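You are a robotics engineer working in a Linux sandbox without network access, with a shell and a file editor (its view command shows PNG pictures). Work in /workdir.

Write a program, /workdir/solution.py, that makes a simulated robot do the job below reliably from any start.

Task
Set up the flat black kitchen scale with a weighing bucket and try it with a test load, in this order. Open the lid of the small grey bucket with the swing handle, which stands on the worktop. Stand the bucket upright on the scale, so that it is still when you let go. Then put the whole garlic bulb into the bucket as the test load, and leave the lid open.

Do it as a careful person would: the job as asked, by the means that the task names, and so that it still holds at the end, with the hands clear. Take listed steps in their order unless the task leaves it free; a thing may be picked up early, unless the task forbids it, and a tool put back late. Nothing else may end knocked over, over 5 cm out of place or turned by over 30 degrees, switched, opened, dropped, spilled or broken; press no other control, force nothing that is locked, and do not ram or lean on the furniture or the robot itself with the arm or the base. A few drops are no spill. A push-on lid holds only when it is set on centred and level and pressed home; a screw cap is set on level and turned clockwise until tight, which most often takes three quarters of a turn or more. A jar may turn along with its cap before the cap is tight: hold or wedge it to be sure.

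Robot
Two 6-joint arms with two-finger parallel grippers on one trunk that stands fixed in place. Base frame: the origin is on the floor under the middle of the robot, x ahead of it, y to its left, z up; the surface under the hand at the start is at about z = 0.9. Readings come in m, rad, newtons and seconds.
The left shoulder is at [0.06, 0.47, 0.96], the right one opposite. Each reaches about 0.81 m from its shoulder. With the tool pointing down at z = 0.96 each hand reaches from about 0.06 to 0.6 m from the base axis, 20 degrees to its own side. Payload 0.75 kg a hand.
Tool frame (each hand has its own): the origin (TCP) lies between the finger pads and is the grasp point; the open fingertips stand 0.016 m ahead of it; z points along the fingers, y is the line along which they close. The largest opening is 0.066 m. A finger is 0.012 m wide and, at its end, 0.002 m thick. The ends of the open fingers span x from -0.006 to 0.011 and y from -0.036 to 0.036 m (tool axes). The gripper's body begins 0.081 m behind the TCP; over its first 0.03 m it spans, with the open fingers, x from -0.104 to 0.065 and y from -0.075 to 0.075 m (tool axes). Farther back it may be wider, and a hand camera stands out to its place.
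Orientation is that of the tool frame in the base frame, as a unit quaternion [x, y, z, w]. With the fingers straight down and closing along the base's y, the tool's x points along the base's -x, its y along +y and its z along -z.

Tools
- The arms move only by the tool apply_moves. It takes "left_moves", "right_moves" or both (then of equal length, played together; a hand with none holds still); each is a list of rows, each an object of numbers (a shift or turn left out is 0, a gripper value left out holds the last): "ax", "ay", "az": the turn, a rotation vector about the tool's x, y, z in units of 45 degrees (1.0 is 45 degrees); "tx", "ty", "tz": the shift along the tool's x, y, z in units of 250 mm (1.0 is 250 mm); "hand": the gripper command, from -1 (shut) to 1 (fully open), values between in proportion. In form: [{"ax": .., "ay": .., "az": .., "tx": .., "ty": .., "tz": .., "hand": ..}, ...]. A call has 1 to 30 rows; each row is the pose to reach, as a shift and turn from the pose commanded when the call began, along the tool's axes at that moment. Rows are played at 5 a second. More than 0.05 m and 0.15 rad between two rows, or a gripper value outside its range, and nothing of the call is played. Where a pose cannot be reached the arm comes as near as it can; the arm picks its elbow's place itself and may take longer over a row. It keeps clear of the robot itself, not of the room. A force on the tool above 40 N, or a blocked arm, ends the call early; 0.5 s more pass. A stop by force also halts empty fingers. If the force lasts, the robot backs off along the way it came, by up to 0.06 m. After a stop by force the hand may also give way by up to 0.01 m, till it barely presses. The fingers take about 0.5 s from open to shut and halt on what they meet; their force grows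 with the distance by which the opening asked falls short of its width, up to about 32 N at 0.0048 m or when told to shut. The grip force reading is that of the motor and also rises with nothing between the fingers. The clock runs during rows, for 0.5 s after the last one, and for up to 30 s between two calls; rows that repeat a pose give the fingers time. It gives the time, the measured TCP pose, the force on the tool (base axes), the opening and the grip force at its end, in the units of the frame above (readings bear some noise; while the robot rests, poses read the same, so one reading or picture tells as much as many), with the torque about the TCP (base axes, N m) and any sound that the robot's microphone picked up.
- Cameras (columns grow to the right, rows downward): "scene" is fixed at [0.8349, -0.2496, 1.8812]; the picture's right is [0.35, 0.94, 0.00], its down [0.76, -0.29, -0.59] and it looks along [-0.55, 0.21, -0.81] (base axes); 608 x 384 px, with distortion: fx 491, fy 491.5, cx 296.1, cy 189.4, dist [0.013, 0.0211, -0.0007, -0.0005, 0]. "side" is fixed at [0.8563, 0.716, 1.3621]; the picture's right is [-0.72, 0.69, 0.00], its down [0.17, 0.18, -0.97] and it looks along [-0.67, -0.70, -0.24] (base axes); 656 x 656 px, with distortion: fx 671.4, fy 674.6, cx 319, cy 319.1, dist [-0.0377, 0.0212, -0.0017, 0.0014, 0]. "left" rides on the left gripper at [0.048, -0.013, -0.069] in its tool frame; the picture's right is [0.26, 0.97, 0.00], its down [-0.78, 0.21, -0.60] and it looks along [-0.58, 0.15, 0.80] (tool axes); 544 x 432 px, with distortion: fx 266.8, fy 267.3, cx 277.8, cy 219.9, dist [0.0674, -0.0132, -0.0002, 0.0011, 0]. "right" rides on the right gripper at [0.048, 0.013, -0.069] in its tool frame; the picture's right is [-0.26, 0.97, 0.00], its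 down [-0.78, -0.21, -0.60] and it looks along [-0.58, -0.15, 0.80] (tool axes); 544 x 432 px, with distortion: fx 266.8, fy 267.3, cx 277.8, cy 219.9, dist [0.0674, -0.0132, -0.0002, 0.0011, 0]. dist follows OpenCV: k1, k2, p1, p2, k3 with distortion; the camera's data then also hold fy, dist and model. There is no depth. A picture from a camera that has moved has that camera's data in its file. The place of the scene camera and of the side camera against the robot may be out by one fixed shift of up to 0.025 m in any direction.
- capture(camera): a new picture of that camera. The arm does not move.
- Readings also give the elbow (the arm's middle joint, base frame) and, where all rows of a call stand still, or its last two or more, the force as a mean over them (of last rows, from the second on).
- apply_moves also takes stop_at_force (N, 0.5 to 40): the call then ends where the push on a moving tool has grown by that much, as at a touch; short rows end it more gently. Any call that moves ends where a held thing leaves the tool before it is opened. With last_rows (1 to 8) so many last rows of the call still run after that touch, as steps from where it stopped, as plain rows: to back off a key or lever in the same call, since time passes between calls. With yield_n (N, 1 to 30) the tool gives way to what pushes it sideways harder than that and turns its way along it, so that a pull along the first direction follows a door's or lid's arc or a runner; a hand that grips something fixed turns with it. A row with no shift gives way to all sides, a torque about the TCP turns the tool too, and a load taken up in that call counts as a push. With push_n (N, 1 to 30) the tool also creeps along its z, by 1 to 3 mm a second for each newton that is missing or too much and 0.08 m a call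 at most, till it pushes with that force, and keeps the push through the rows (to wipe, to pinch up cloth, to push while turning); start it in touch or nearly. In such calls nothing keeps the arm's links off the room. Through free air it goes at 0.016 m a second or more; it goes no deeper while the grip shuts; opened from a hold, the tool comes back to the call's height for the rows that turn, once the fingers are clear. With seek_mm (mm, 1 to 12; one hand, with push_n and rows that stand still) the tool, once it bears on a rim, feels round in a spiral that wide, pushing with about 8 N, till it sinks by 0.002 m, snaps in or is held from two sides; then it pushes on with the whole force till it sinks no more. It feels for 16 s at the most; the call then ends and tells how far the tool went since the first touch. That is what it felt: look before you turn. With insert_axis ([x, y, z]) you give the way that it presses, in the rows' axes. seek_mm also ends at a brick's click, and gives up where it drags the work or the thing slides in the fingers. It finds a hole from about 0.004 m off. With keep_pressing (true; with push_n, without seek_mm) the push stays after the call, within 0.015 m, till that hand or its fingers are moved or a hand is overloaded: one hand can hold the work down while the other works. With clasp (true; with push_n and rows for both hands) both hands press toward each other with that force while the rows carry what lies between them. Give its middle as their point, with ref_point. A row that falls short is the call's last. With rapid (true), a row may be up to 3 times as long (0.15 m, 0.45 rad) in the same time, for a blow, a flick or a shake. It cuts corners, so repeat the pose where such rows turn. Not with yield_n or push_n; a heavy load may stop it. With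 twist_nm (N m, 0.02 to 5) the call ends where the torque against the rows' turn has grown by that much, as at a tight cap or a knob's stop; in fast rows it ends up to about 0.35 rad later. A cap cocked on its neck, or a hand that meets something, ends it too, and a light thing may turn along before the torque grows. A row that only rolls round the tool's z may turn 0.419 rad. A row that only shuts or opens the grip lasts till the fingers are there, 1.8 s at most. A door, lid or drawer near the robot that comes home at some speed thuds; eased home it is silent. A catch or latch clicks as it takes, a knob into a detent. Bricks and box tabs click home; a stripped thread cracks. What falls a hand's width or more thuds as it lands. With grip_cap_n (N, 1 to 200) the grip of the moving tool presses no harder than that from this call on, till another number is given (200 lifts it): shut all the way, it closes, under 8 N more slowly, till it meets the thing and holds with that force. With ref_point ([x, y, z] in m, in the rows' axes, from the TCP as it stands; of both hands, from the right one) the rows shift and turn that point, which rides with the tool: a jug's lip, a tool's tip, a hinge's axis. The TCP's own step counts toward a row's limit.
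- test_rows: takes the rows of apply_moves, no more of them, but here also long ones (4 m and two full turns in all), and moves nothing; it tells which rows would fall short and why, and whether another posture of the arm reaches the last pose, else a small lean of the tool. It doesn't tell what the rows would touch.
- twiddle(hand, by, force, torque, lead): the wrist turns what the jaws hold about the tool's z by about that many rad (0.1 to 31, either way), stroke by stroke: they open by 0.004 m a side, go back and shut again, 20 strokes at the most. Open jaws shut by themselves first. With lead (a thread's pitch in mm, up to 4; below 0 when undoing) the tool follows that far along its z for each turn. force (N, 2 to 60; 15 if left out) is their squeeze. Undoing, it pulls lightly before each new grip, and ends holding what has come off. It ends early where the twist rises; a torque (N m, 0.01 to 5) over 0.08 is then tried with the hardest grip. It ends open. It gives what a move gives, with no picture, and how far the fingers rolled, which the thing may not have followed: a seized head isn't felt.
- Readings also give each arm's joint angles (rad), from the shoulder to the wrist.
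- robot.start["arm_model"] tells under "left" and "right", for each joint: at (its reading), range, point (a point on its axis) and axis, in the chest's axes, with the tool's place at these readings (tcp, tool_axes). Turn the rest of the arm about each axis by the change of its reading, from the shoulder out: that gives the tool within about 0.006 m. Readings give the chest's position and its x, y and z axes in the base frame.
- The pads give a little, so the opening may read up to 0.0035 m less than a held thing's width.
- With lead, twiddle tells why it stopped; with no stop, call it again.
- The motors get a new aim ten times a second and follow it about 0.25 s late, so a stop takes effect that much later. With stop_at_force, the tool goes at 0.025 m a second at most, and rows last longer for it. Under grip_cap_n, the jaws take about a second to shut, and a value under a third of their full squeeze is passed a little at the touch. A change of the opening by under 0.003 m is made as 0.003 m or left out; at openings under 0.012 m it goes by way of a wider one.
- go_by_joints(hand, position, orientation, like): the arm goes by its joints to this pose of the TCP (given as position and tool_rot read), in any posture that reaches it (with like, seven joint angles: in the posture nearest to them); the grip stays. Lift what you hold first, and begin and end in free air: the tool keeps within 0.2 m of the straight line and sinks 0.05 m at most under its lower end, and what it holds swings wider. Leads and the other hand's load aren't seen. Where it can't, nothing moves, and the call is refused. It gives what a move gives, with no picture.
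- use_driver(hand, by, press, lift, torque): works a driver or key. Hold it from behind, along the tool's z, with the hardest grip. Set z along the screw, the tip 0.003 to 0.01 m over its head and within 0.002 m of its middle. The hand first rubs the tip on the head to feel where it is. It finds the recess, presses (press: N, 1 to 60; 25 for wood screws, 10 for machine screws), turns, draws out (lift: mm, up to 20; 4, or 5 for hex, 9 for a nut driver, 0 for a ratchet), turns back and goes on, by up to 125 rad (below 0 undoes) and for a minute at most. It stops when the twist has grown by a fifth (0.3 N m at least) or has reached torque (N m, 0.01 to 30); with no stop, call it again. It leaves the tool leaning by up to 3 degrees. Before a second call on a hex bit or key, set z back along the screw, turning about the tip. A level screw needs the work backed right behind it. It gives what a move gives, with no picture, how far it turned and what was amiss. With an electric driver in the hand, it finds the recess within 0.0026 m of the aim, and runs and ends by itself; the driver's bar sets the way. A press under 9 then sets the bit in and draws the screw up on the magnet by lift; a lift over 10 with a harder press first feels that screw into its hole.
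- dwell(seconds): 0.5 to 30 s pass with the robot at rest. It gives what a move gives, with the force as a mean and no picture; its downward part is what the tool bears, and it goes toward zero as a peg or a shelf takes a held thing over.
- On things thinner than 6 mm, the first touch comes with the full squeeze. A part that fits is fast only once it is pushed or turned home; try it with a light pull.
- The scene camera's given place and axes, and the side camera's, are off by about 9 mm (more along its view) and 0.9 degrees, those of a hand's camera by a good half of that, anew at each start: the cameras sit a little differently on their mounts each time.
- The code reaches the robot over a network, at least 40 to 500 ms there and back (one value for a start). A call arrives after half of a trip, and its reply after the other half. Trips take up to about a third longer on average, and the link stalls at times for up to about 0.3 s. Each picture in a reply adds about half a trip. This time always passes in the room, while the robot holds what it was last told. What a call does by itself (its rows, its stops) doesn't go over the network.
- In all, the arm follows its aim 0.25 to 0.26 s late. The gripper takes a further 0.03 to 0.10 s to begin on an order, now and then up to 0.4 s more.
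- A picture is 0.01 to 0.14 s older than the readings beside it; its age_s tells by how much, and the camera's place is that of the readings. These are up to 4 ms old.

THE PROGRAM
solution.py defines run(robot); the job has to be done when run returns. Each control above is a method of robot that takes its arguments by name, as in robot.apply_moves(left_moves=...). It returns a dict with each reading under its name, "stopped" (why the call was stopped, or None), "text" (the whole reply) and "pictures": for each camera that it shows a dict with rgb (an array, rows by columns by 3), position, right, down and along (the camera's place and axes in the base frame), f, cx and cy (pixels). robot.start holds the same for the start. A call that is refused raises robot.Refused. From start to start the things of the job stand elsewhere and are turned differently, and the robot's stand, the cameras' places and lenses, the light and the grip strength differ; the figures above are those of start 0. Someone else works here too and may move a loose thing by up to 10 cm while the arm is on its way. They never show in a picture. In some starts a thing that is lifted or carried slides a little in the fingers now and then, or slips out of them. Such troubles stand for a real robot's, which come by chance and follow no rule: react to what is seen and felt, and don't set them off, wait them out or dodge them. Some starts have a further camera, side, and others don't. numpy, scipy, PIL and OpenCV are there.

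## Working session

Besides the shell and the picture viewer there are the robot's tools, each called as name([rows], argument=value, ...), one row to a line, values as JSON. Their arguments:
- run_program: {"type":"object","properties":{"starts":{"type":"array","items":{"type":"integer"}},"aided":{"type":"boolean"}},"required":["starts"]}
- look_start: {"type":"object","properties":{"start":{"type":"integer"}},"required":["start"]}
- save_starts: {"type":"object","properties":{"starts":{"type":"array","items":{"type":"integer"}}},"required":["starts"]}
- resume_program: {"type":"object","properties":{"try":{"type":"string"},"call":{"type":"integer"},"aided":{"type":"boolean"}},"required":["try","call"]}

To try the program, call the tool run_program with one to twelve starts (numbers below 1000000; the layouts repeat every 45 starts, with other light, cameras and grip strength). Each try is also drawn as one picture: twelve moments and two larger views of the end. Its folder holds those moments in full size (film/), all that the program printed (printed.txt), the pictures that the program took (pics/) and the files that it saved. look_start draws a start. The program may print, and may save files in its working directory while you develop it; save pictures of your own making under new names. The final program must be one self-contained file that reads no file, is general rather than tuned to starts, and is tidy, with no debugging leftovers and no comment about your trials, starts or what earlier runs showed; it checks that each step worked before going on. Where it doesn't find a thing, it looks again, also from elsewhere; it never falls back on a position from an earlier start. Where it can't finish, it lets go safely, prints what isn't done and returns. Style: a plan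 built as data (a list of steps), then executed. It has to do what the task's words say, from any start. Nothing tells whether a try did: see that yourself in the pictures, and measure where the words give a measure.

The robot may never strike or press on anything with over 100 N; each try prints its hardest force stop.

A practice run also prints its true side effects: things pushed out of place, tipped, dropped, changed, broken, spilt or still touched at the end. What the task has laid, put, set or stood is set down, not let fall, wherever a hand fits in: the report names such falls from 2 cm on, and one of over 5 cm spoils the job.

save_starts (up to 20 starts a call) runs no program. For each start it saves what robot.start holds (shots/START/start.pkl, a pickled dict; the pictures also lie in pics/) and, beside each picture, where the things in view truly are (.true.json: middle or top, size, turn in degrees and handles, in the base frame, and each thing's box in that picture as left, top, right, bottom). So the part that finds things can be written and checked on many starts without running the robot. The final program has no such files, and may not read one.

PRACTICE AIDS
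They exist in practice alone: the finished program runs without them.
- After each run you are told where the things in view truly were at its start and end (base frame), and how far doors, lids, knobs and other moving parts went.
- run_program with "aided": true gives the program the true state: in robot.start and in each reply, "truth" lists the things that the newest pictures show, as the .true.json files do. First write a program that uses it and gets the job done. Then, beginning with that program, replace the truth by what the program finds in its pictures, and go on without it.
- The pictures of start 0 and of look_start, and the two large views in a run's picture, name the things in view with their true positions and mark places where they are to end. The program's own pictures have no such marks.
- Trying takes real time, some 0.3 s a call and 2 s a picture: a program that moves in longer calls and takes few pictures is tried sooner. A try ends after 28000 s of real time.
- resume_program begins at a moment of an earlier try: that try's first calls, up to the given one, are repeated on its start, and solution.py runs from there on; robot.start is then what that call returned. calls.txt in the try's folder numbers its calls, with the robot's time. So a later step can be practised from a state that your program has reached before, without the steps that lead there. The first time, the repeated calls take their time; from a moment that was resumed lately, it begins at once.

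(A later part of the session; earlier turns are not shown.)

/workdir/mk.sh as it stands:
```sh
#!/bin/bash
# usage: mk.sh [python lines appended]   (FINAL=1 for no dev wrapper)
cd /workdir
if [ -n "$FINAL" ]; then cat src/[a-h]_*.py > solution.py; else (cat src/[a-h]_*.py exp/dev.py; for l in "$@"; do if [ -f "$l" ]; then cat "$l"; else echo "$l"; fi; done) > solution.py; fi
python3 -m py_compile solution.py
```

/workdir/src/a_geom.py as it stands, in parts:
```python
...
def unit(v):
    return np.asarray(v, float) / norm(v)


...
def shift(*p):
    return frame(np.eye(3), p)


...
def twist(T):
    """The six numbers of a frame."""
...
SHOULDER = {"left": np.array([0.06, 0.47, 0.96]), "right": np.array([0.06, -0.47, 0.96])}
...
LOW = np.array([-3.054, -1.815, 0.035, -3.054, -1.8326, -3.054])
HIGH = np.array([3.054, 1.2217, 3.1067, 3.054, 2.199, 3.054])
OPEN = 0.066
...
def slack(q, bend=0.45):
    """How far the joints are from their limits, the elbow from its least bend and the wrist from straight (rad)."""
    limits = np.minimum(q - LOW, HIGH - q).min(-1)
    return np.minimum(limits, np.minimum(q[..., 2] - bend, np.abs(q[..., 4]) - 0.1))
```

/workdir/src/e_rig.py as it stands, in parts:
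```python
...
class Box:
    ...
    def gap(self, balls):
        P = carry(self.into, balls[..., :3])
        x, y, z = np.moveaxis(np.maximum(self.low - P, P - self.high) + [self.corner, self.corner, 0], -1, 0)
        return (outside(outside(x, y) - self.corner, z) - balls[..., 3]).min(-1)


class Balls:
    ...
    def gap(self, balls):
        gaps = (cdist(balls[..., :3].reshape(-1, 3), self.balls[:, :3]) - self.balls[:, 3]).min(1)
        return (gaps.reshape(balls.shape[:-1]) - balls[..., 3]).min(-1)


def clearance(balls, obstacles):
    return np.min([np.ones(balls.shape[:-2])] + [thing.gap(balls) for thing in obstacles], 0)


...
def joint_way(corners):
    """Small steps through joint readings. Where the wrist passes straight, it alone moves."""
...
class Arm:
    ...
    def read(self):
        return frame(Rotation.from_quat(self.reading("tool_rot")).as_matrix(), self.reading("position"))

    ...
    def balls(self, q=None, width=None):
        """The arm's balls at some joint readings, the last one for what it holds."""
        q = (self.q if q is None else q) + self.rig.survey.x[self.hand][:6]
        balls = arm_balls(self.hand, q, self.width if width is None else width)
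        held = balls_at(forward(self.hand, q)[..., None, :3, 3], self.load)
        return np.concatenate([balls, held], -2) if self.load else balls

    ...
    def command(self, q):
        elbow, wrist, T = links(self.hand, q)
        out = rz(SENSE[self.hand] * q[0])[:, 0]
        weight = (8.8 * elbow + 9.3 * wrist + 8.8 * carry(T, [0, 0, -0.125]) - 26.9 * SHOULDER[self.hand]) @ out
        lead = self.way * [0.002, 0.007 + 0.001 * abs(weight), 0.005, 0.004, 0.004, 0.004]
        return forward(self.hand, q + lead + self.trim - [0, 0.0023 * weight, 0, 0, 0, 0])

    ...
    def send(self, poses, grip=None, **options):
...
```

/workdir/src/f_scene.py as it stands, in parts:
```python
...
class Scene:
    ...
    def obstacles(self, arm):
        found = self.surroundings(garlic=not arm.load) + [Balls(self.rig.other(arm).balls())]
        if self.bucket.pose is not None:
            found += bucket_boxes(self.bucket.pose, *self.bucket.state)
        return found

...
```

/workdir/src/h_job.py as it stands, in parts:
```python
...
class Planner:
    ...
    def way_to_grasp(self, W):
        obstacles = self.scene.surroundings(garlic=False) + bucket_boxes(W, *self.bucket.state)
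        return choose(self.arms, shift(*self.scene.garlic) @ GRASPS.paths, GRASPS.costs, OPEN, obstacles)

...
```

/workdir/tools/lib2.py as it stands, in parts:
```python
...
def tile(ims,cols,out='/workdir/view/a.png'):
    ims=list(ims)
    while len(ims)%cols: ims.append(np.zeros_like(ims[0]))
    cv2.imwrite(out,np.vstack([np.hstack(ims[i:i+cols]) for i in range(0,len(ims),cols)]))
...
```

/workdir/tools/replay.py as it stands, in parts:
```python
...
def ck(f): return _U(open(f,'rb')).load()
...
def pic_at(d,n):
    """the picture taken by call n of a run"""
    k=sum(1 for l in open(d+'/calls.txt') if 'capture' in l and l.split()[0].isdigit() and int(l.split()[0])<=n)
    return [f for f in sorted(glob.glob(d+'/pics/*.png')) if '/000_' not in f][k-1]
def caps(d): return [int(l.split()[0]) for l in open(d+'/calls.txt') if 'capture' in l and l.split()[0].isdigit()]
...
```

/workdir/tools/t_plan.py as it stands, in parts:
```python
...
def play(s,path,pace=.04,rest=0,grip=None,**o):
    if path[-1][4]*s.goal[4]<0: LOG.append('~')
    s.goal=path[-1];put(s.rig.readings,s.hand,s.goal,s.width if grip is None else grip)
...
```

```bash
cd /workdir && tools/lg.sh runs/027_start{50,51,57}; echo; tools/lg.sh runs/027_start{1,47,48,49,52,53,54,55,56} | sed -E 's/ ERR [0-9]mm -?[0-3]°//g'
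```

```text
== 027_start50; FIND#2 F27 ERR 9mm 0°; DRAG1#34 r-#8(.08) F19 ERR 9mm -1°; SWING#51 r+#16(.32) F20 ERR 9mm 1°; PRY#63 r+#8(.33) F16 ERR 9mm 1°; LIFT#79 r+#12(.32) F21 ERR 9mm 1°; DRAG2#91 r-#8(-.02) F17 ERR 9mm 0°; CARRY#107 r+#13(.27) {#125 STOP row 1 (right hand): the held thing left the tool; the commanded pose is now the measured one} F17 ERR 170mm 14° LID 108 true 2.5 {the lid has slipped from the fingers}; GARLIC#127 {empty} {#131 peek 0.05} {#150 heard thud} F30 ERR 170mm 14° LID 108 true 2.5; CHECK#151 {#153 peek 1.44} [#156 b left NO .22/294 0.0] [#158 b left NO .27/325 0.0] [#160 b left NO .31/286 0.0] F21 ERR 170mm 14° LID 108 true 2.5 {the bucket is not where it was}; FIND#160 [#165 b right NO .47/241 0.0] [#167 b right NO .33/294 0.0] F17 ERR 8mm 0° LID 0 true 2.5; DRAG1#173 r-#9(.23) F18 ERR 9mm 1° LID 0 true 2.5; PRY#190 r+#8(.33) F13 ERR 7mm 1°; LIFT#207 r+#10(.35) F20 ERR 9mm 1°; DRAG2#219 r-#8(.05) {#231 right hand out of reach, approached as far as the arm can row 19 (row 19: the arm can't take that pose fr} {#232 right hand out of reach, approached as far as the arm can row 1 (row 1: joint 6 at its end (1 is at the s} F16 ERR 11mm 2° {the right arm took another posture}; CARRY#232 r+#13(.26) {#233 right hand out of reach, approached as far as the arm can row 1 (row 1: the arm can't take that pose from} {#234 right hand out of reach, approached as far as the arm can row 1 (row 1: joint 6 at its end (1 is at the s} F15 ERR 11mm 2° {the right arm took another posture}; CARRY#234 r+#13(.26) {#235 right hand out of reach, approached as far as the arm can row 1 (row 1: the arm can't take that pose from} {#236 right hand out of reach, approached as far as the arm can row 1 (row 1: joint 6 at its end (1 is at the s} F15 ERR 11mm 2° {the right arm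 took another posture}; CARRY#236 r+#13(.25) {#237 right hand out of reach, approached as far as the arm can row 1 (row 1: the arm can't take that pose from} {#238 right hand out of reach, approached as far as the arm can row 1 (row 1: joint 6 at its end (1 is at the s} F15 ERR 11mm 2° {the right arm took another posture}; CARRY#238 r+#13(.25) {#239 right hand out of reach, approached as far as the arm can row 1 (row 1: the arm can't take that pose from} {#240 right hand out of reach, approached as far as the arm can row 1 (row 1: the arm can't take that pose from} F15 ERR 11mm 2° {the right arm took another posture}; CARRY#240 r+#13(.26) {#241 right hand out of reach, approached as far as the arm can row 1 (row 1: the arm can't take that pose from} {#242 right hand out of reach, approached as far as the arm can row 1 (row 1: the arm can't take that pose from} F14 ERR 11mm 2° {the right arm took another posture}; CARRY#242 r+#13(.26) {#243 right hand out of reach, approached as far as the arm can row 1 (row 1: the arm can't take that pose from} {#244 right hand out of reach, approached as far as the arm can row 1 (row 1: the arm can't take that pose from} F15 ERR 11mm 2° {the right arm took another posture}; CARRY#244 r+#13(.26) {#245 right hand out of reach, approached as far as the arm can row 1 (row 1: the arm can't take that pose from} {#246 right hand out of reach, approached as far as the arm can row 1 (row 1: the arm can't take that pose from} F14 ERR 11mm 2° {the right arm took another posture} {#247 right hand out of reach, approached as far as the arm can row 1 (row 1: the arm can't take that pose from} {#248 right hand out of reach, approached as far as the arm can row 1 (row 1: the arm can't take that pose from}; Not done: stand the bucket on the scale; find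 the garlic; put the garlic into the bucket; check the result and clear the hands
== 027_start51; FIND#2 F25; SWING#34 r+#79(.32) F20; PRY#47 r+#8(.33) F15; LIFT#66 r+#11(.32) F22; CARRY#81 l+#8(.26) F23; GARLIC#106 {empty} {#109 peek 0.27} F18 {the left arm finds no free way}; GARLIC#109 {the left arm finds no free way}; GARLIC#109 {the left arm finds no free way}; GARLIC#109 {the left arm finds no free way}; GARLIC#109 {the left arm finds no free way}; GARLIC#109 {the left arm finds no free way}; GARLIC#109 {the left arm finds no free way}; Not done: put the garlic into the bucket; check the result and clear the hands
== 027_start57; FIND#2 F22; SWING#34 r+#16(.32) F16 ERR 5mm 0°; PRY#47 r+#9(.33) F15; LIFT#66 r+#10(.32) F23; DRAG2#79 r-#12(-.04) F20; CARRY#96 l-#12(.14) F23; GARLIC#124 {empty} {#127 peek 0.24} {#142 heard thud} F25; CHECK#143 {#145 peek 0.65} F28 LID 0 true 108.0; PRY#150 l+#7(.29) [#152 b left OK .42/227 18.0N] F35 ERR 15mm 3° LID 0 true 108.0 {the lid's catch still holds} {#171 left hand out of reach, approached as far as the arm can row 4 (row 4: the arm is stretched; short by 0.0}; PRY#171 l+#5(.26) F27 ERR 6mm 0° LID 0 true 108.0 {the lid's catch still holds}; PRY#193 l+#7(.31) [#195 b left OK .52/225 11.9N] F31 ERR 16mm -1° LID 0 true 108.0 {the lid's catch still holds}; PRY#215 l+#7(.30) F30 ERR 6mm 0° LID 0 true 108.0 {the lid's catch still holds}; PRY#238 l+#7(.31) F29 LID 0 true 108.0 {the lid's catch still holds}; PRY#261 l+#5(.27) F26 ERR 6mm 2° LID 0 true 108.0 {the lid's catch still holds}; Not done: spring the lid's catch; open the lid; turn the lid toward a hand that reaches the scale; stand the bucket on the scale; find the garlic; put the garlic into the bucket; check the result and clear the hands

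== 027_start1; FIND#2 F24; DRAG1#33 r-#8(-.18) F25; DRAG1#49; SWING#49 r+#16(.32) F23; PRY#60 l+#9(.33) F23; LIFT#79 r-#19(-.09) F33; DRAG2#92 l-#28(-.13) F25; CARRY#108 l-#12(.20) F22; GARLIC#136 {empty} {#139 peek 0.25} {#157 heard thud} F34; CHECK#158 {#161 peek 0.73} F31
== 027_start47; FIND#2 F23; SWING#35 r+#79(.32) F24; PRY#48 r+#9(.33) F16; LIFT#65 r+#11(.35) F25; DRAG2#77 r+#26(-.08) F14; CARRY#90 l+#12(.22) F22; GARLIC#119 {empty} {#122 peek 0.29} {#139 heard thud} F20; CHECK#140 {#142 peek 0.78} F30
== 027_start48; FIND#2 F21; SWING#33 r+#91(.31) F20; PRY#46 r+#9(.33) F16; LIFT#64 r+#13(.32) F19; DRAG2#76 r+#49(-.01) F18; CARRY#88 l+#12(.18) F23; GARLIC#117 {empty} {#120 peek 0.27} {#140 heard thud} F30; CHECK#141 {#143 peek 1.00} F7
== 027_start49; FIND#2 [#29 s left NO .42/141 0.0] F24; DRAG1#37 r-#2(.01) F18; SWING#53 r+#16(.31) F21; PRY#66 r+#9(.33) F15; LIFT#83 r+#12(.29) F22; DRAG2#98 r-#8(-.05) F19; CARRY#112 r+#11(.28) F26; GARLIC#137 {empty} {#141 peek 0.27} {#159 heard thud} F24; CHECK#160 {#162 peek 0.74} F13
== 027_start52; FIND#2 F21; SWING#34 r+#76(.32) F18; PRY#46 r+#8(.33) F14; LIFT#63 r+#11(.32) F21; CARRY#78 l+#8(.28) F22; GARLIC#104 {empty} {#107 peek 0.26} {#125 heard thud} F22; CHECK#126 {#128 peek 0.94} F25
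== 027_start53; FIND#2 F22; SWING#33 l+#90(.31) F13; PRY#44 r+#8(.33) F14; LIFT#63 r+#8(.32) F19; CARRY#75 l-#8(.12) F27; GARLIC#104 {empty} {#108 peek 0.27} {#123 heard thud} F21; CHECK#124 {#126 peek 0.56} F19
== 027_start54; FIND#2 F19; SWING#36 l+#18(.32) F15; PRY#47 l+#8(.33) F20; LIFT#65 l+#16(.26) F23; DRAG2#77 l-#8(.06) F13; CARRY#90 l-#11(.26) F25; GARLIC#114 {empty} {#117 peek 0.26} {#133 heard thud} F23; CHECK#134 {#136 peek 0.68} F23
== 027_start55; FIND#2 F25; SWING#33 l+#79(.32) F19; PRY#45 r+#8(.33) F16; LIFT#62 r+#12(.32) F24; DRAG2#74 l+#20(.06) F20; CARRY#88 l+#10(.27) F24; GARLIC#115 {empty} {#120 peek 0.26} {#136 heard thud} F22; CHECK#137 {#139 peek 0.68} F18
== 027_start56; FIND#2 F19; SWING#35 l+#16(.33) F14; PRY#46 l+#8(.33) F20; LIFT#65 l+#16(.26) F24; DRAG2#77 l-#8(.10) F14; CARRY#90 l-#11(.27) F22; GARLIC#116 {empty} {#121 peek 0.27} {#137 heard thud} F24; CHECK#138 {#140 peek 0.71} F19
```

View /workdir/runs/027_start50/film.png

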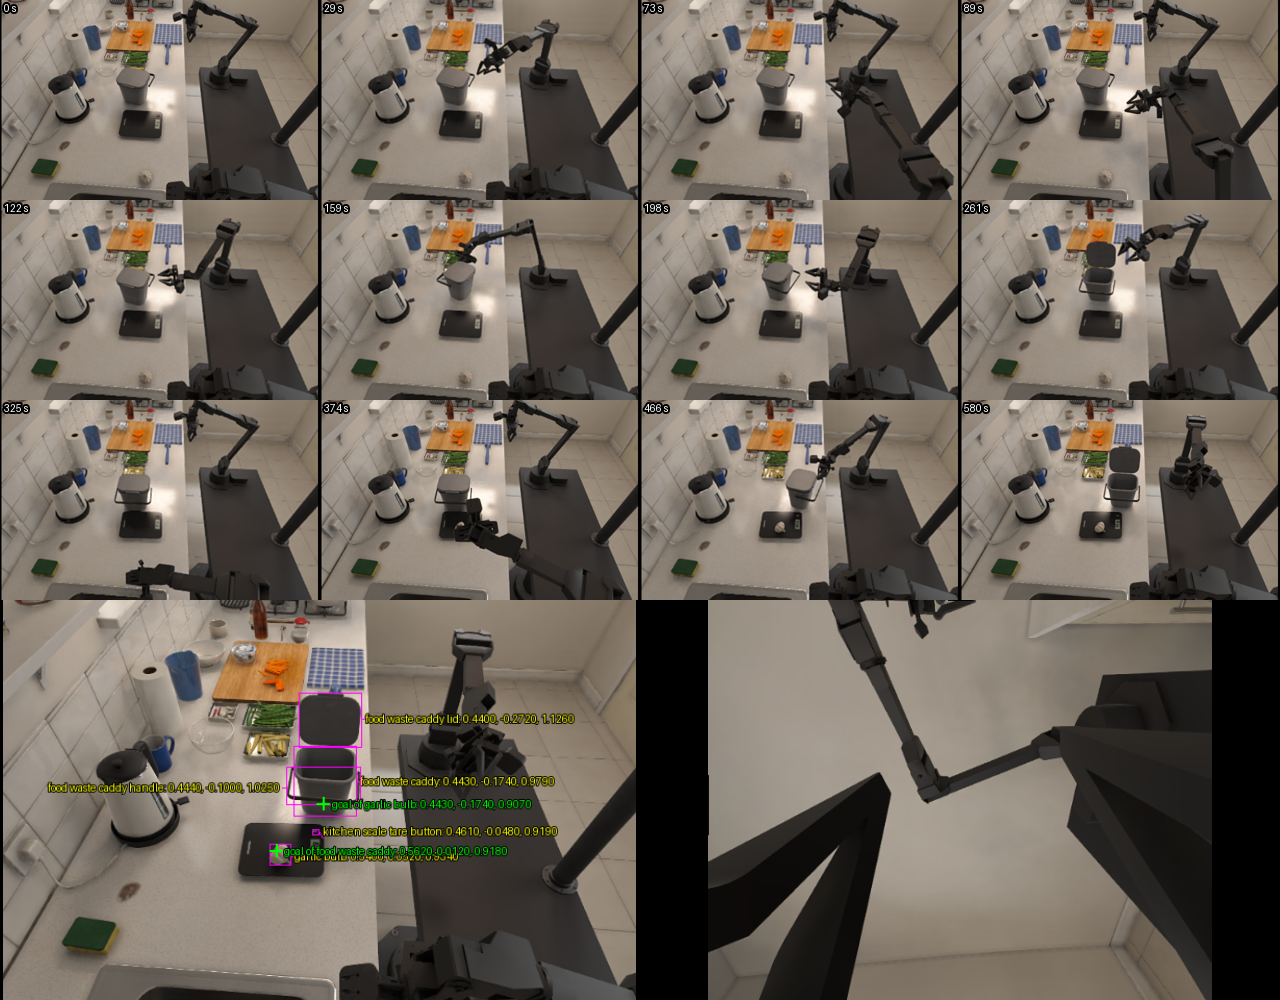

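```bash
cd /workdir && grep -n -A14 "^check" runs/027_start57/log.txt | head -24 | cut -c1-170; cat > /tmp/a.py <<'EOF'
exec(open('/workdir/tools/replay.py').read())
d='/workdir/runs/027_start57'
print([n for n in caps(d) if 143<n<156])
ims=[]
for n in caps(d):
    if 145<n<156: ims.append(cv2.resize(cv2.imread(pic_at(d,n)),(408,324)))
tile(ims,3)
EOF
python3 /tmp/a.py; cat src/b_vision.py | sed -n 75,260p
```

```text
62:check the result and clear the hands
63-   #143 clock 360
64-   #145 peek 0.65
65-   #148 watch bucket left OK 0.62/277/17 0.52/401/0 0.62/277/17 moved 13.2
66-   #149 watch scale left OK 0.94/60/0 0.94/60/0 moved 0.8
67-   #150 est 0.560 0.203 0.905 tab -135 lid 0 handle -94 | TRUE 0.562 0.206 0.918 tab -135 tilt 0 lid 108.0 handle 94.0 cpu 2 pics 49
68-spring the lid's catch
69-   #150 clock 374
70-   way left+ merit 0.29 spare 0.35 #7
71-   #152 watch bucket left OK 0.42/227/4 0.50/255/1 moved 18.0 NEW
72-   #168 watch bucket left OK 0.56/207/11 0.46/217/2 0.56/206/10 moved 17.4
73-   #169 est 0.548 0.199 0.915 tab -132 lid 0 handle -94 | TRUE 0.562 0.206 0.918 tab -135 tilt 0 lid 108.0 handle 94.0 cpu 3 pics 52
74-  the lid's catch still holds
75-   #171 left hand out of reach, approached as far as the arm can row 4 (row 4: the arm is stretched; short by 0.004 m and 0.0 rad)
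76-spring the lid's catch
[145, 147, 148, 149, 152]
            power = power / (power + 0.016 ** 2) * self.free
            disc = cv2.getStructuringElement(cv2.MORPH_ELLIPSE, (2 * spread + 1,) * 2)
            maps = [cv2.dilate(power * np.cos(way - np.pi * i / BINS) ** 12, disc) for i in range(BINS)]
            maps = np.array([cv2.GaussianBlur(m, (0, 0), 0.5 * spread + 0.3) for m in maps])
            self.maps[spread] = maps - 0.6 * maps.mean(0)
        return self.maps[spread]

    def plain(self):
        """How even and grey each place is, from 0 to 1."""
        if "plain" not in self.maps:
            colour = np.log(cv2.GaussianBlur(self.rgb, (0, 0), 1.5).astype(np.float32) + 15)
            colour -= colour.mean(2, keepdims=True)
            colour -= np.median(colour.reshape(-1, 3)[::7], axis=0)
            tone = cv2.GaussianBlur(self.tone, (0, 0), 1.3)
            rough = cv2.blur(np.hypot(cv2.Sobel(tone, -1, 1, 0), cv2.Sobel(tone, -1, 0, 1)) / 8, (3, 3))
            self.maps["plain"] = np.exp(-(rough / 0.03) ** 2 - (norm(colour, axis=2) / 0.2) ** 2)
        return self.maps["plain"]


def shrunk(picture, k):
    """The picture at k times its size."""
    rgb = cv2.resize(np.ascontiguousarray(picture["rgb"]), None, fx=k, fy=k, interpolation=cv2.INTER_AREA)
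    return dict(picture, rgb=rgb, f=k * picture["f"], fy=k * picture.get("fy", picture["f"]),
                cx=k * (picture["cx"] + 0.5) - 0.5, cy=k * (picture["cy"] + 0.5) - 0.5)


class Shape:
    """A thing as convex parts. sign: 1 for a part darker than what is around it, 0 for either way.
    shortest: shorter edges of the part are left out. faces: points on its plain grey faces."""

    def __init__(self, parts, sign=0, shortest=0.0, faces=None):
        self.parts, self.faces = parts, faces
        self.corners = np.vstack(parts)
        self.sign = np.broadcast_to(sign, len(parts))
        self.shortest = np.broadcast_to(shortest, len(parts))
        planes = [ConvexHull(part).equations for part in parts]
        self.planes = [p[np.unique(np.round(p, 3), axis=0, return_index=True)[1]] for p in planes]

    def points(self, marks, ahead=0.0):
        """Marks are rows of: first corner, second corner, share of the way between them, part."""
        a, b = self.corners[marks[:, 0].astype(int)], self.corners[marks[:, 1].astype(int)]
        return a + (b - a) * (marks[:, 2:3] + ahead)

    def hides(self, part, eye, P, inset=0.0007):
        planes = self.planes[part]
        rate = (P - eye) @ planes[:, :3].T
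        t = -(planes[:, :3] @ eye + planes[:, 3] + inset) / np.where(np.abs(rate) < 1e-9, 1e-9, rate)
        return np.where(rate < 0, t, 0).max(1) < np.minimum(np.where(rate >= 0, t, 1).min(1), 1)

    def outline(self, view, T, gap=5):
        """Marks along the parts' outlines that no other part hides; T is the thing in the camera frame."""
        marks, first = [np.zeros((0, 4))], 0
        for k, part in enumerate(self.parts):
            P = carry(T, part)
            if P[:, 2].min() > 0.008:
                xy = (P[:, :2] / P[:, 2:]).astype(np.float32)
                hull = cv2.convexHull(xy, returnPoints=False)[:, 0]
                hull = np.r_[hull, hull[0]]
                run = np.r_[0, np.cumsum(norm(np.diff(xy[hull], axis=0), axis=1))] * view.focal[0]
                at = np.arange(gap / 2, min(run[-1], 4000), gap)
                j = np.searchsorted(run, at) - 1
                a, b, share = hull[j], hull[j + 1], (at - run[j]) / (run[j + 1] - run[j])
                share = share * P[a, 2] / (share * P[a, 2] + (1 - share) * P[b, 2])
                long = norm(part[a] - part[b], axis=1) >= self.shortest[k]
                marks.append(np.c_[a + first, b + first, share, np.full(len(j), k)][long])
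            first += len(part)
        marks, eye = np.vstack(marks), inv(T)[:3, 3]
        for k in range(len(self.parts)):
            marks = marks[~self.hides(k, eye, self.points(marks)) | (marks[:, 3] == k)]
        return marks


class Fit:
    """Draws a shape's outline onto a picture's edges, from the guess T and held by the belief
    (mean, covariance). quality: the share of the outline that lies on edges; count: its marks in view;
    weight: what the picture alone says about the pose, and seen: the pose that it alone gives."""

    def __init__(self, view, shape, T, belief, blurs=(6, 4, 3, 2, 1.3, 1), faint=0.03, marks=None):
        self.T, self.quality, self.count, self.score = T, 0.0, 0, 0.0
        hold = inv(belief[1])
        for blur in blurs:
            used = shape.outline(view, T) if marks is None else marks
            used = used[view.usable(view.pixels(carry(T, shape.points(used))))]
            if len(used) < 10:
                return
            P = shape.points(used)
            px = view.pixels(carry(T, P))
            along = view.pixels(carry(T, shape.points(used, 0.01))) - px
            normal = along[:, ::-1] * [1, -1] / (norm(along, axis=1, keepdims=True) + 1e-12)
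            sign = shape.sign[used[:, 3].astype(int)]
            place, strength = view.edges_across(px, normal, np.ceil(2.5 * blur + 1), sign, faint)
            moved = np.array([view.pixels(carry(T @ step(e * 1e-5), P)) for e in np.eye(6)])
            J = ((moved - px) * normal).sum(2).T / 1e-5
            x, off = np.zeros(6), twist(inv(belief[0]) @ T)
            for _ in range(6):
                pull = strength * np.exp(-0.5 * ((place - (J @ x)[:, None]) / blur) ** 2)
                total = pull.sum(1)
                miss = (pull * place).sum(1) / (total + 1e-9) - J @ x
                w = total / (total + 0.3) / (4 * blur * blur)
                weight, drift = J.T @ (J * w[:, None]), J.T @ (w * miss)
                change = np.linalg.solve(weight + hold, drift - hold @ (x + off))
                x, drift = x + change, drift - weight @ change
            T = T @ step(x)
        self.T, self.quality, self.count, self.weight = T, pull.max(1).mean(), len(used), weight
        self.seen = T @ step(np.linalg.solve(weight + np.diag([1e3] * 3 + [30] * 3), drift))
        self.strain = (x + off) @ hold @ (x + off)
        self.score = self.quality * self.count / (self.count + 30) - 0.002 * self.strain


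def rate(view, shape, anchor, poses, spread, n=90):
    """How well the outline that the shape has at anchor lies on edges at each of many like poses."""
    marks = shape.outline(view, anchor, gap=2)
    if len(marks) < 10:
        return np.zeros(len(poses))
    marks = marks[np.linspace(0, len(marks) - 1, n).astype(int)]
    P = np.vstack([shape.points(marks), shape.points(marks, 0.02)])
    if shape.faces is not None:
        eye = inv(anchor)[:3, 3]
        hidden = np.any([shape.hides(k, eye, shape.faces, 0.002) for k in range(len(shape.parts))], 0)
        P = np.vstack([P, shape.faces[~hidden]])
    px = view.pixels(carry(poses, P))
    rim, along, faces = px[:, :n], px[:, n:2 * n] - px[:, :n], px[:, 2 * n:]
    way = np.round((np.arctan2(along[..., 1], along[..., 0]) / np.pi + 0.5) * BINS).astype(int) % BINS
    ok = view.usable(rim)
    score = (view.edge_maps(spread)[(way, *view.cell(rim))] * ok).sum(1) / (0.7 * ok.sum(1) + 0.3 * n)
    ok = view.usable(faces)
    return score * ((view.plain()[view.cell(faces)] * ok).sum(1) + 1) / (ok.sum(1) + 2)


def best_few(poses, scores, keep, distance, turn):
    best = []
    for T in poses[np.argsort(-scores)[:2000]]:
        if len(best) < keep and all(norm(T[:3, 3] - B[:3, 3]) > distance or norm(T[:3, 0] - B[:3, 0]) > turn
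                                    for B in best):
            best.append(T)
    return best


def search(view, shape, belief):
    """The best fit among poses drawn from a belief, shaken to free it from neighbouring edges."""
    (mean, cov), rng = belief, np.random.default_rng(0)
    draws = rng.normal(size=(2500, 6)) @ np.linalg.cholesky(cov).T * 1.2
    poses = mean @ frame(Rotation.from_rotvec(draws[:, 3:]).as_matrix(), draws[:, :3])
    guesses = [mean] + best_few(poses, rate(view, shape, mean, poses, 4), 5, 0.008, 0.1)
    best = max((Fit(view, shape, T, belief) for T in guesses), key=lambda fit: fit.score)
    for _ in range(16 if best.count else 0):
        shaken = best.T @ step(np.linalg.cholesky(inv(best.weight / 70 + inv(cov))) @ rng.normal(size=6))
        best = max(best, Fit(view, shape, shaken, belief, (2.5, 1.7, 1.2, 1)), key=lambda fit: fit.score)
    return best


def grid(area, gap):
    """Places (x, y) that fill an area, given by its lowest and highest corner."""
    return np.stack(np.meshgrid(*[np.arange(a + gap / 2, b, gap) for a, b in zip(*area)]), -1).reshape(-1, 2)


def sweep(view, eye, shape, area, z, keep=10):
    """Poses in the camera frame at which a thing might stand within an area, at height z."""
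    into, poses, scores = inv(eye), [np.zeros((0, 4, 4))], [np.zeros(0)]
    tile = np.min(np.r_[0.2, np.subtract(area[1], area[0])])
    for centre in grid(area, tile):
        middle = carry(into, [*centre, z])
        if middle[2] < 0.1 or np.abs(middle[:2]).max() > middle[2] + tile:
            continue
        gap = max(0.008, 5 * norm(middle) / view.focal[0])
        spread = int(np.clip(round(0.55 * gap * view.focal[0] / norm(middle)), 3, 6))
        for yaw in np.arange(0, 360, 15) * DEG:
            poses.append(into @ standing(*grid((centre - tile / 2, centre + tile / 2), gap).T, yaw, z))
            scores.append(rate(view, shape, into @ standing(*centre, yaw, z), poses[-1], spread))
    return best_few(np.vstack(poses), np.concatenate(scores), keep, 0.025, 0.5)


def warm_spots(view, eye, places, radius):
    """For each place, how clearly a ball of that radius is a little warmer in colour than its surroundings."""
    P = carry(inv(eye), places)
    across = np.cross(P, [0, 1, 0])
    sides = np.stack([across, np.cross(P, across)], 1)
    sides /= norm(sides, axis=2, keepdims=True)
    round_ = np.exp(2j * np.pi * np.arange(16) / 16)

    def warmth(*sizes):
        offsets = np.concatenate([size * radius * round_ for size in sizes])
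        px = view.pixels(P[:, None] + np.c_[offsets.real, offsets.imag] @ sides)
        ok = view.usable(px) & (P[:, 2:] > 0.03)
        values = np.sort(np.where(ok, view.soft[view.cell(px)], 9), axis=1)
        return ok.mean(1), [values[np.arange(len(P)), (share * ok.sum(1)).astype(int)] for share in (0.2, 0.5, 0.8)]
```

View /workdir/view/a.png

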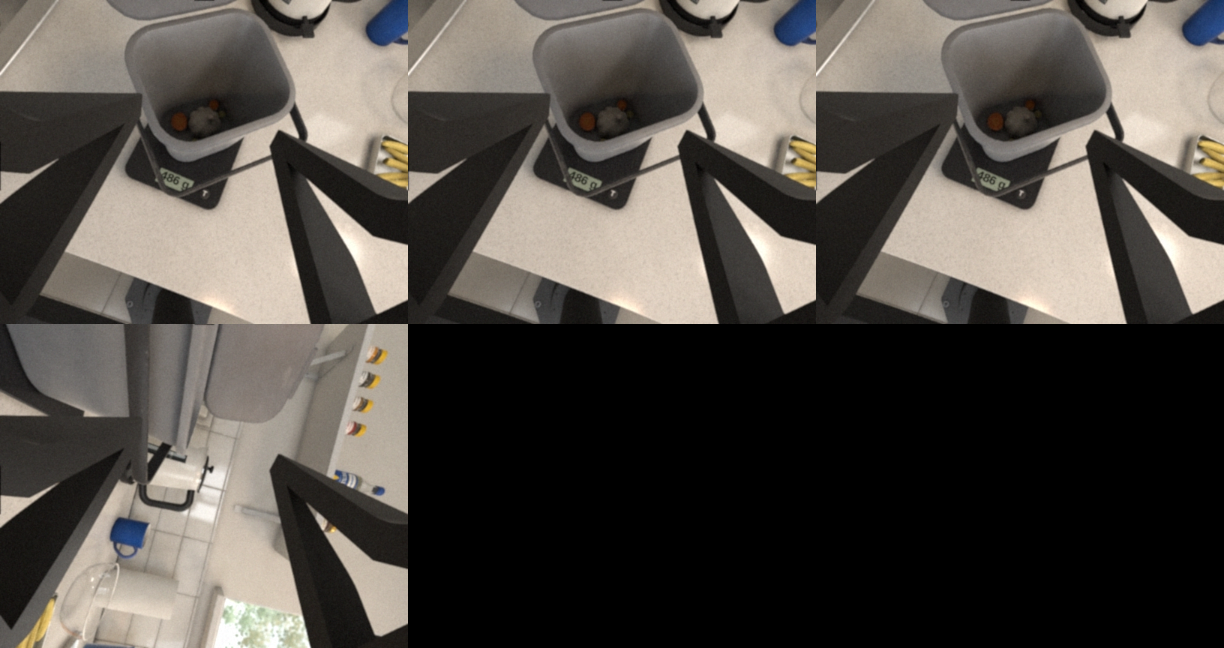

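```bash
cd /workdir && sed -n 75,144p src/a_geom.py; grep -E "#23[1-4] right" runs/027_start50/log.txt | cut -c1-330; cat > /tmp/a.py <<'EOF'
exec(open('/workdir/tools/replay.py').read())
def moves(d):
    M=[]
    with open(d+'/moves.pkl','rb') as f:
        try:
            while True: M.append(pickle.load(f))
        except EOFError: return M
for m in moves('/workdir/runs/027_start50'):
    if 226<m[0]<238 or 118<m[0]<128: print(m[0],m[1][0],m[2].round(2),m[3][:3].round(0),'%.4f %.0f'%(m[4],m[5]),m[6])
job=ck('/workdir/runs/027_start51/ck109.pkl')[2]
sc=job.scene;g=job.planner.way_to_grasp(job.bucket.pose);arm=g.arm
print(arm.goal,g.q[0],arm.bend,slack(arm.goal),slack(g.q[0]))
ob=sc.obstacles(arm)
for q in joint_way([arm.goal,g.q[0]])[::12]: print(q.round(2),[round(float(o.gap(arm.balls(q,OPEN))),3) for o in ob])
EOF
python3 /tmp/a.py
```

```text
def standing(x, y, yaw, z):
    return frame(rz(yaw), np.stack(np.broadcast_arrays(x, y, z), -1))


def heading(v):
    return np.arctan2(v[..., 1], v[..., 0])


def lean(T):
    return np.arccos(np.clip(T[2, 2], -1, 1))


def apart(A, B):
    """How far the points within a hand's width of two frames lie from each other."""
    x = twist(inv(A) @ B)
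    return norm(x[:3]) + 0.08 * norm(x[3:])


def tool(azimuth, tilt, roll=0.0):
    """Fingers leaning by tilt from straight down toward azimuth, rolled about their own axis."""
    return rz(azimuth) @ ry(np.pi - tilt) @ rz(roll)


# ---------------------------------------------------------------- the arms' build

HANDS = ("left", "right")
SHOULDER = {"left": np.array([0.06, 0.47, 0.96]), "right": np.array([0.06, -0.47, 0.96])}
SENSE = {"left": -1, "right": 1}
UPPER_ARM, FOREARM, WRIST_TO_TCP, ELBOW_SET = 0.30585, 0.3, 0.1997, 0.196
LOW = np.array([-3.054, -1.815, 0.035, -3.054, -1.8326, -3.054])
HIGH = np.array([3.054, 1.2217, 3.1067, 3.054, 2.199, 3.054])
OPEN = 0.066


def links(hand, q):
    """Elbow, wrist and tool frame at one or many sets of joint angles."""
    s, q = SENSE[hand], np.moveaxis(q, -1, 0)
    R = rz(s * q[0])
    elbow = SHOULDER[hand] + UPPER_ARM * (R @ ry(q[1] + ELBOW_SET))[..., 2]
    R = R @ ry(q[1] + q[2])
    wrist = elbow + FOREARM * R[..., 2]
    R = R @ rz(s * q[3]) @ ry(q[4]) @ rz(s * q[5])
    return elbow, wrist, frame(R, wrist + WRIST_TO_TCP * R[..., 2])


def forward(hand, q):
    return links(hand, q)[2]


def inverse(hand, T, bent):
    """Joint angles for one or many tool frames, with the wrist bent to the side given by the sign of
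    bent. Out of reach, the elbow comes out overstretched."""
    R = T[..., :3, :3]
    x, y, z = np.moveaxis(T[..., :3, 3] - WRIST_TO_TCP * R[..., 2] - SHOULDER[hand], -1, 0)
    bend = (x * x + y * y + z * z - UPPER_ARM ** 2 - FOREARM ** 2) / (2 * UPPER_ARM * FOREARM)
    bend, swivel = np.arccos(np.clip(bend, -1, 1)) - np.maximum(bend - 1, 0), np.arctan2(y, x)
    rise = np.arctan2(np.hypot(x, y), z) - np.arctan2(FOREARM * np.sin(bend), UPPER_ARM + FOREARM * np.cos(bend))
    a, b, c, d = np.cos(swivel), np.sin(swivel), np.cos(rise + bend), np.sin(rise + bend)
    forearm = np.stack([a * c, b * c, -d, -b, a, 0 * a, a * d, b * d, c], -1).reshape(R.shape)
    M, s, g = forearm @ R, SENSE[hand], np.copysign(1, bent)
    return np.stack([s * swivel, rise - ELBOW_SET, bend + ELBOW_SET, s * np.arctan2(g * M[..., 1, 2], g * M[..., 0, 2]),
                     g * np.arccos(np.clip(M[..., 2, 2], -1, 1)), s * np.arctan2(g * M[..., 2, 1], -g * M[..., 2, 0])], -1)


def slack(q, bend=0.45):
    """How far the joints are from their limits, the elbow from its least bend and the wrist from straight (rad)."""
    limits = np.minimum(q - LOW, HIGH - q).min(-1)
    return np.minimum(limits, np.minimum(q[..., 2] - bend, np.abs(q[..., 4]) - 0.1))

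   #231 right hand out of reach, approached as far as the arm can row 19 (row 19: the arm can't take that pose from this posture; short by 0.006 m and 0.035
   #232 right hand out of reach, approached as far as the arm can row 1 (row 1: joint 6 at its end (1 is at the shoulder); short by 0.016 m and 0.087 rad)
   #233 right hand out of reach, approached as far as the arm can row 1 (row 1: the arm can't take that pose from this posture; short by 0.017 m and 0.105 r
   #234 right hand out of reach, approached as far as the arm can row 1 (row 1: joint 6 at its end (1 is at the shoulder); short by 0.017 m and 0.087 rad)
119 r [ 0.45 -0.02  1.74 -1.72  0.57 -1.07] [  3.   0. -10.] 0.0115 33 False
120 r [ 0.74  0.32  1.21 -1.49  0.55 -1.38] [-12. -12.   1.] 0.0145 33 False
123 r [ 0.74  0.32  1.25 -1.58  0.54 -1.29] [ 0. -0. 10.] 0.0163 33 False
124 r [ 0.74  0.36  1.28 -1.6   0.54 -1.22] [ 0. -2.  7.] 0.0195 33 False
125 r [ 0.74  0.37  1.28 -1.58  0.53 -1.16] [2. 2. 1.] 0.0000 26 True
126 r [ 0.74  0.37  1.28 -1.58  0.53 -1.18] [-3. -2. -2.] 0.0437 0 False
127 r [ 0.83  0.18  1.52 -1.62  0.61 -1.12] [13. 12.  3.] 0.0437 0 False
227 r [ 1.22 -0.03  2.34  1.24 -0.92 -2.42] [ -0. -13.   6.] 0.0112 33 False
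228 r [ 1.31  0.39  1.74  1.68 -1.36 -2.66] [ -5. -15.   7.] 0.0112 33 False
229 r [ 1.31  0.39  1.74  1.69 -1.36 -2.64] [ -3. -10.   2.] 0.0362 0 False
230 r [ 1.4   0.38  1.74  1.74 -1.44 -2.65] [ 2.  2. -8.] 0.0362 0 False
231 r [ 1.46 -0.06  1.76  0.65 -0.02 -2.6 ] [ 4. 16.  1.] 0.0660 0 False
232 r [ 1.46 -0.07  1.79  0.73 -0.02 -2.68] [ 5. 15.  2.] 0.0660 0 False
233 r [ 1.46 -0.07  1.79  0.78 -0.03 -2.73] [ 4. 14.  1.] 0.0660 0 False
234 r [ 1.45 -0.08  1.81  0.87 -0.04 -2.81] [ 4. 15. -1.] 0.0660 0 False
235 r [ 1.45 -0.08  1.81  0.88 -0.03 -2.83] [ 2. 12. -2.] 0.0660 0 False
236 r [ 1.45 -0.09  1.83  0.97 -0.05 -2.9 ] [ 5. 14.  0.] 0.0660 0 False
237 r [ 1.45 -0.1   1.83  0.99 -0.04 -2.92] [ 1. 13. -0.] 0.0660 0 False
[ 0.7358  0.4004  0.8763 -0.3686  1.3938 -2.4669] [ 0.3136  0.0349  1.6916 -0.2227  1.1075 -2.4409] 0.5 0.42626327282736337 0.6130742240002736
[ 0.73  0.39  0.9  -0.37  1.39 -2.47] [0.145, 0.314, 0.191, 0.35, 0.379, 0.197, 0.242, 0.495, 0.041, 0.065, 0.022]
[ 0.6   0.28  1.13 -0.32  1.3  -2.46] [0.153, 0.33, 0.179, 0.391, 0.318, 0.168, 0.178, 0.561, 0.012, 0.051, -0.025]
[ 0.48  0.18  1.37 -0.28  1.22 -2.45] [0.156, 0.341, 0.18, 0.439, 0.261, 0.138, 0.116, 0.626, 0.015, 0.084, -0.045]
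[ 0.35  0.07  1.61 -0.24  1.14 -2.44] [0.121, 0.347, 0.198, 0.484, 0.213, 0.134, 0.074, 0.687, 0.056, 0.129, 0.009]
```

```bash
cd /workdir && ls runs/027_start50 | tr '\n' ' '; grep -E "^ *23[0-3] " runs/027_start50/calls.txt | cut -c1-600; grep -E "#231 right" runs/027_start50/log.txt | wc -c; grep -rh "out of reach" runs/*/log.txt runs/*/printed.txt 2>/dev/null | grep -v 027_start50 | cut -c1-420 | sort -u | awk 'length>200' | head -5; grep -l "out of reach" runs/*/log.txt; grep -l go_by_joints exp/*.py runs/*/calls.txt | head
```

```text
calls.txt ck002.pkl ck034.pkl ck051.pkl ck063.pkl ck079.pkl ck091.pkl ck107.pkl ck127.pkl ck151.pkl ck160.pkl ck173.pkl ck190.pkl ck207.pkl ck219.pkl ck232.pkl ck234.pkl ck236.pkl ck238.pkl ck240.pkl ck242.pkl ck244.pkl film film.png log.txt moves.pkl pics printed.txt solution.py 230 559.1 s apply_moves
231 563.6 s apply_moves
232 564.5 s apply_moves
233 565.5 s apply_moves
157
runs/021_start21/log.txt
runs/024_start21/log.txt
runs/027_start50/log.txt
runs/027_start57/log.txt
exp/base.py
runs/004_start20/calls.txt
```

```bash
cd /workdir && cat > /tmp/a.py <<'EOF'
exec(open('/workdir/tools/replay.py').read())
job=ck('/workdir/runs/027_start51/ck109.pkl')[2]
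sc=job.scene;g=job.planner.way_to_grasp(job.bucket.pose);arm=g.arm
ob=sc.obstacles(arm);start,goal=arm.goal,g.q[0];rng=np.random.default_rng(1)
ends = [(q, clearance(arm.balls(q, OPEN), ob) - 0.003) for q in (start, goal)]
print([e[1] for e in ends])
def free(*corners):
    path = joint_way(corners)
    need = np.min([gap + 0.05 * np.abs(path[::3] - q).max(1) for q, gap in ends], 0)
    return (clearance(arm.balls(path[::3], OPEN), ob) > np.minimum(need, .03)).all()
C=Counter();t=time.time()
for wide in np.linspace(.1,.9,300):
    raised = rng.normal(size=6) * wide * [0.6, 0.5, 0.5, 0.5, 0.7, 0.3] - [0, wide / 2, 0, 0, 0, 0]
    a,b = np.clip(np.array([start, goal]) + raised, LOW + 0.15, HIGH - 0.15)
    C[(slack(np.array([a,b]),arm.bend+.2).min()>.05,free(start,a),free(a,b),free(b,goal))]+=1
print(time.time()-t)
for k,v in C.items(): print([int(x) for x in k],v)
EOF
python3 /tmp/a.py
```

```text
[np.float64(0.024574549483846103), np.float64(0.028302812481998927)]
0.5365478992462158
[1, 0, 0, 1] 51
[1, 1, 0, 0] 53
[1, 0, 0, 0] 33
[0, 1, 0, 0] 17
[0, 0, 0, 1] 11
[1, 0, 1, 0] 12
[0, 1, 1, 0] 29
[1, 0, 1, 1] 33
[0, 0, 1, 1] 21
[0, 0, 0, 0] 7
[0, 0, 1, 0] 6
[1, 1, 1, 0] 27
```

```bash
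cd /workdir && grep -n "go_by_joints" exp/*.py | cut -c1-250; grep -n -i -B1 -A2 "joints" runs/004_start20/printed.txt | cut -c1-400 | head -20; grep -h "out of reach" runs/021_start21/log.txt runs/024_start21/log.txt runs/027_start57/log.txt | cut -c1-200; grep -rh -i "out of reach" runs/0[01]*/printed.txt | cut -c1-700 | sort -u | head -4
```

```text
exp/base.py:71:        r=s.note(s.r.go_by_joints(hand=h,position=[float(x) for x in p],orientation=[float(x) for x in Rot.from_matrix(R).as_quat()],**kw),'joints',h)
1-[ 1.411  -0.334   2.5589 -1.7779  1.1699  0.6768] [ 1.411  -0.334   2.5589  1.3637 -1.1699 -2.4648]
2:1 joints t=2.8 right [ 0.2839 -0.2204  1.0865] F [1.1, 13.4, -0.2] T [0.04, -0.03, -0.32] w 0.066 g 0.1  [] 
3-     err [ 1.5616  0.9639 -6.5   ] [-0.9918  0.7038 -0.8013] q [ 1.408 -0.386  2.494 -1.705  1.154  0.529]
4-[ 0.3293 -0.2146  1.0635] [ 0.342 -0.215  1.063]
--
21-right_elbow: [0.033, -0.5271, 1.259]
22:right joints allow a turn about the tool's z of: [2.793, -3.142]
23-chest position: [-0.0001, 0.0002, 0.96]
24-chest axes: [[1.0, 0.0, 0.0], [0.0, 1.0, 0.0], [0.0, 0.0, 1.0]]
   #208 left hand out of reach, approached as far as the arm can row 23 (row 23: joint 6 at its end (1 is at the shoulder); short by 0.01 m and 0.14 rad)
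   #210 left hand out of reach, approached as far as the arm can row 1 (row 1: the arm can't take that pose from this posture; short by 0.02 m and 0.105 ra
   #171 left hand out of reach, approached as far as the arm can row 4 (row 4: the arm is stretched; short by 0.004 m and 0.0 rad)
```

```bash
cd /workdir && cat > exp/x10.py <<'EOF'
def HOOK(job):
    arm=job.arms[1];R=job.rig.robot
    def show(t): 
        r=job.rig.readings;print(t,'clock %.1f'%r['clock'],'q',np.delete(r['right_joint angles'],2),'aim-read',twist(inv(arm.aim)@arm.read),'stopped',r['stopped'])
    def text(): print('   TEXT',[l for l in job.rig.readings['text'].split('\n') if not l.startswith(('left','right_','chest','clock'))])
    def gbj(q):
        T=arm.command(q)
        try: job.rig.readings=R.go_by_joints(hand='right',position=T[:3,3].tolist(),orientation=Rotation.from_matrix(T[:3,:3]).as_quat().tolist(),like=np.insert(q,2,0).tolist())
        except R.Refused as e: print('refused',e);return
        arm.aim,arm.goal=T,q;show('gbj');text()
    show('start')
    gbj(arm.q);arm.send([arm.aim]*2);show('zero')
    a=np.array([-.5,-.3,1.5,1.0,.3,-2.3]);arm.play(joint_way([arm.goal,a]),rest=1);show('at a')
    b=a*[1,1,1,1,-1,1];gbj(b);arm.send([arm.aim]*2);show('zero');gbj(a)
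    # out of reach and back
    a=np.array([-.5,.3,.5,0,1.0,0]);arm.play(joint_way([arm.goal,a]),rest=1);show('stretched')
    out=unit(arm.aim[:3,3]-SHOULDER['right']);A=arm.aim
    P=[shift(*(out*d))@A for d in (.02,.04,.06,.08,.1,.08,.06,.04,.02,0,-.02,-.04,-.06)]
    arm.send(P);show('out');text();print('A-read',twist(inv(A)@arm.read),'out in tool',out@A[:3,:3])
    arm.send([arm.aim]*2);show('zero');text()
    arm.send([shift(*(-out*.04))@arm.aim]*2);show('back 4');text();print('A-read',twist(inv(A)@arm.read))
    gbj(arm.home)
    a=np.array([-.5,-.3,1.5,1.0,.01,-2.3]);gbj(a);gbj(a+[0,0,0,0,.4,0])
EOF
./mk.sh exp/x10.py
```

```text
(no output)
```

run_program(starts=[5], aided=true)

```text
start 5: the program ran to its end; ended at 26 s after 15 calls; force stops 0; side effects: none; picture: runs/028_start5/film.png
truly, at the start (base frame, m): food waste caddy lid middle [0.605, -0.186, 1.065], turned to -0.0 degrees (shut 0.0, open 108.0); food waste caddy middle [0.605, -0.187, 0.979], turned 166.0 degrees; kitchen scale pan top [0.562, 0.005, 0.918], turned -90.0 degrees; garlic bulb middle [0.492, 0.289, 0.926], turned -119.0 degrees; dish brush middle [0.428, -0.65, 0.92], turned -90.0 degrees; food waste caddy handle middle [0.586, -0.259, 1.025], turned to -94.0 degrees (shut -94.0, open 94.0); green bean middle [0.606, -0.532, 0.929], turned 22.0 degrees; baby corn middle [0.591, -0.411, 0.911], turned -85.0 degrees; green bean middle [0.586, -0.557, 0.908], turned 88.0 degrees; baby corn middle [0.62, -0.428, 0.925], turned 19.0 degrees; baby corn middle [0.604, -0.408, 0.917], turned -84.0 degrees; green bean middle [0.597, -0.563, 0.908], turned -92.0 degrees; baby corn middle [0.628, -0.444, 0.922], turned 12.0 degrees; green bean middle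 [0.611, -0.573, 0.924], turned -152.0 degrees; green bean middle [0.629, -0.549, 0.933], turned 24.0 degrees; baby corn middle [0.617, -0.394, 0.91], turned -62.0 degrees
truly, at the end (base frame, m): food waste caddy lid middle [0.605, -0.186, 1.065], turned to -0.0 degrees (shut 0.0, open 108.0); food waste caddy middle [0.605, -0.187, 0.979], turned 166.0 degrees; kitchen scale pan top [0.562, 0.005, 0.918], turned -90.0 degrees; garlic bulb middle [0.492, 0.289, 0.926], turned -119.0 degrees
truly, parts that move: food waste caddy lid turns from 0 (shut) to 108 (open) degrees: -0 at the start, -0 to -0 on the way, -0 at the end; food waste caddy handle turns from -94 (shut) to 94 (open) degrees: -94 at the start, -94 to -94 on the way, -94 at the end
END calls 15 pics 2 clock 26 cpu 1
```

```bash
cd /workdir && cat runs/028_start5/log.txt | cut -c1-700
```

```text
start clock 0.0 q [ 0.    -0.337  1.583  0.002  1.901  0.   ] aim-read [ 0.  0.  0. -0. -0. -0.] stopped None
gbj clock 1.5 q [ 0.    -0.337  1.585  0.002  1.901  0.   ] aim-read [-0.002 -0.     0.002 -0.     0.009  0.   ] stopped None
   TEXT []
zero clock 2.5 q [ 0.    -0.337  1.585  0.002  1.901  0.   ] aim-read [-0.002 -0.     0.003 -0.     0.011  0.   ] stopped None
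at a clock 8.2 q [-0.497 -0.302  1.508  0.981  0.304 -2.281] aim-read [-0.001  0.007  0.    -0.02  -0.002  0.005] stopped None
gbj clock 9.7 q [-0.501 -0.3    1.504  1.007 -0.297 -2.309] aim-read [-0.     0.005 -0.001 -0.015 -0.004 -0.004] stopped None
   TEXT []
zero clock 10.8 q [-0.501 -0.3    1.504  1.007 -0.302 -2.309] aim-read [ 0.     0.005 -0.001 -0.01  -0.001 -0.002] stopped None
gbj clock 12.2 q [-0.501 -0.298  1.504  1.     0.293 -2.302] aim-read [ 0.001  0.004  0.    -0.007  0.002 -0.   ] stopped None
   TEXT []
stretched clock 15.9 q [-0.501  0.283  0.539 -0.005  0.986  0.007] aim-read [ 0.007 -0.     0.004  0.001  0.014  0.002] stopped None
   #10 right hand out of reach, approached as far as the arm can row 1 (row 1: the arm is stretched; short by 0.011 m and 0.0 rad)
out clock 16.8 q [-0.497  0.415  0.279 -0.005  1.112  0.005] aim-read [-0.047  0.002  0.047 -0.001  0.011  0.001] stopped None
   TEXT ['right hand out of reach, approached as far as the arm can: row 1 (row 1: the arm is stretched; short by 0.011 m and 0.0 rad)', "right joints allow a turn about the tool's z of: [2.967, -2.967]"]
A-read [-0.     0.002  0.009 -0.001  0.011  0.001] out in tool [-0.779  0.003  0.628]
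zero clock 17.9 q [-0.497  0.417  0.278 -0.005  1.114  0.005] aim-read [-0.047  0.002  0.047 -0.001  0.011  0.001] stopped None
   TEXT ["right joints allow a turn about the tool's z of: [2.967, -2.967]"]
back 4 clock 19.3 q [-0.504  0.11   0.935 -0.007  0.812  0.009] aim-read [-0.027 -0.001  0.065  0.004  0.06   0.004] stopped None
   TEXT ["right joints allow a turn about the tool's z of: [2.967, -2.967]"]
A-read [ 0.051 -0.001  0.002  0.004  0.06   0.004]
gbj clock 21.3 q [-0.005 -0.312  1.578 -0.002  1.895  0.002] aim-read [-0.006 -0.001  0.005  0.     0.013  0.001] stopped None
   TEXT []
gbj clock 24.3 q [-0.501 -0.3    1.508  0.951  0.026 -2.251] aim-read [-0.     0.008 -0.    -0.021 -0.006  0.002] stopped None
   TEXT []
gbj clock 25.6 q [-0.501 -0.3    1.506  0.979  0.403 -2.288] aim-read [ 0.003  0.005  0.001 -0.006  0.013 -0.002] stopped None
   TEXT []
```

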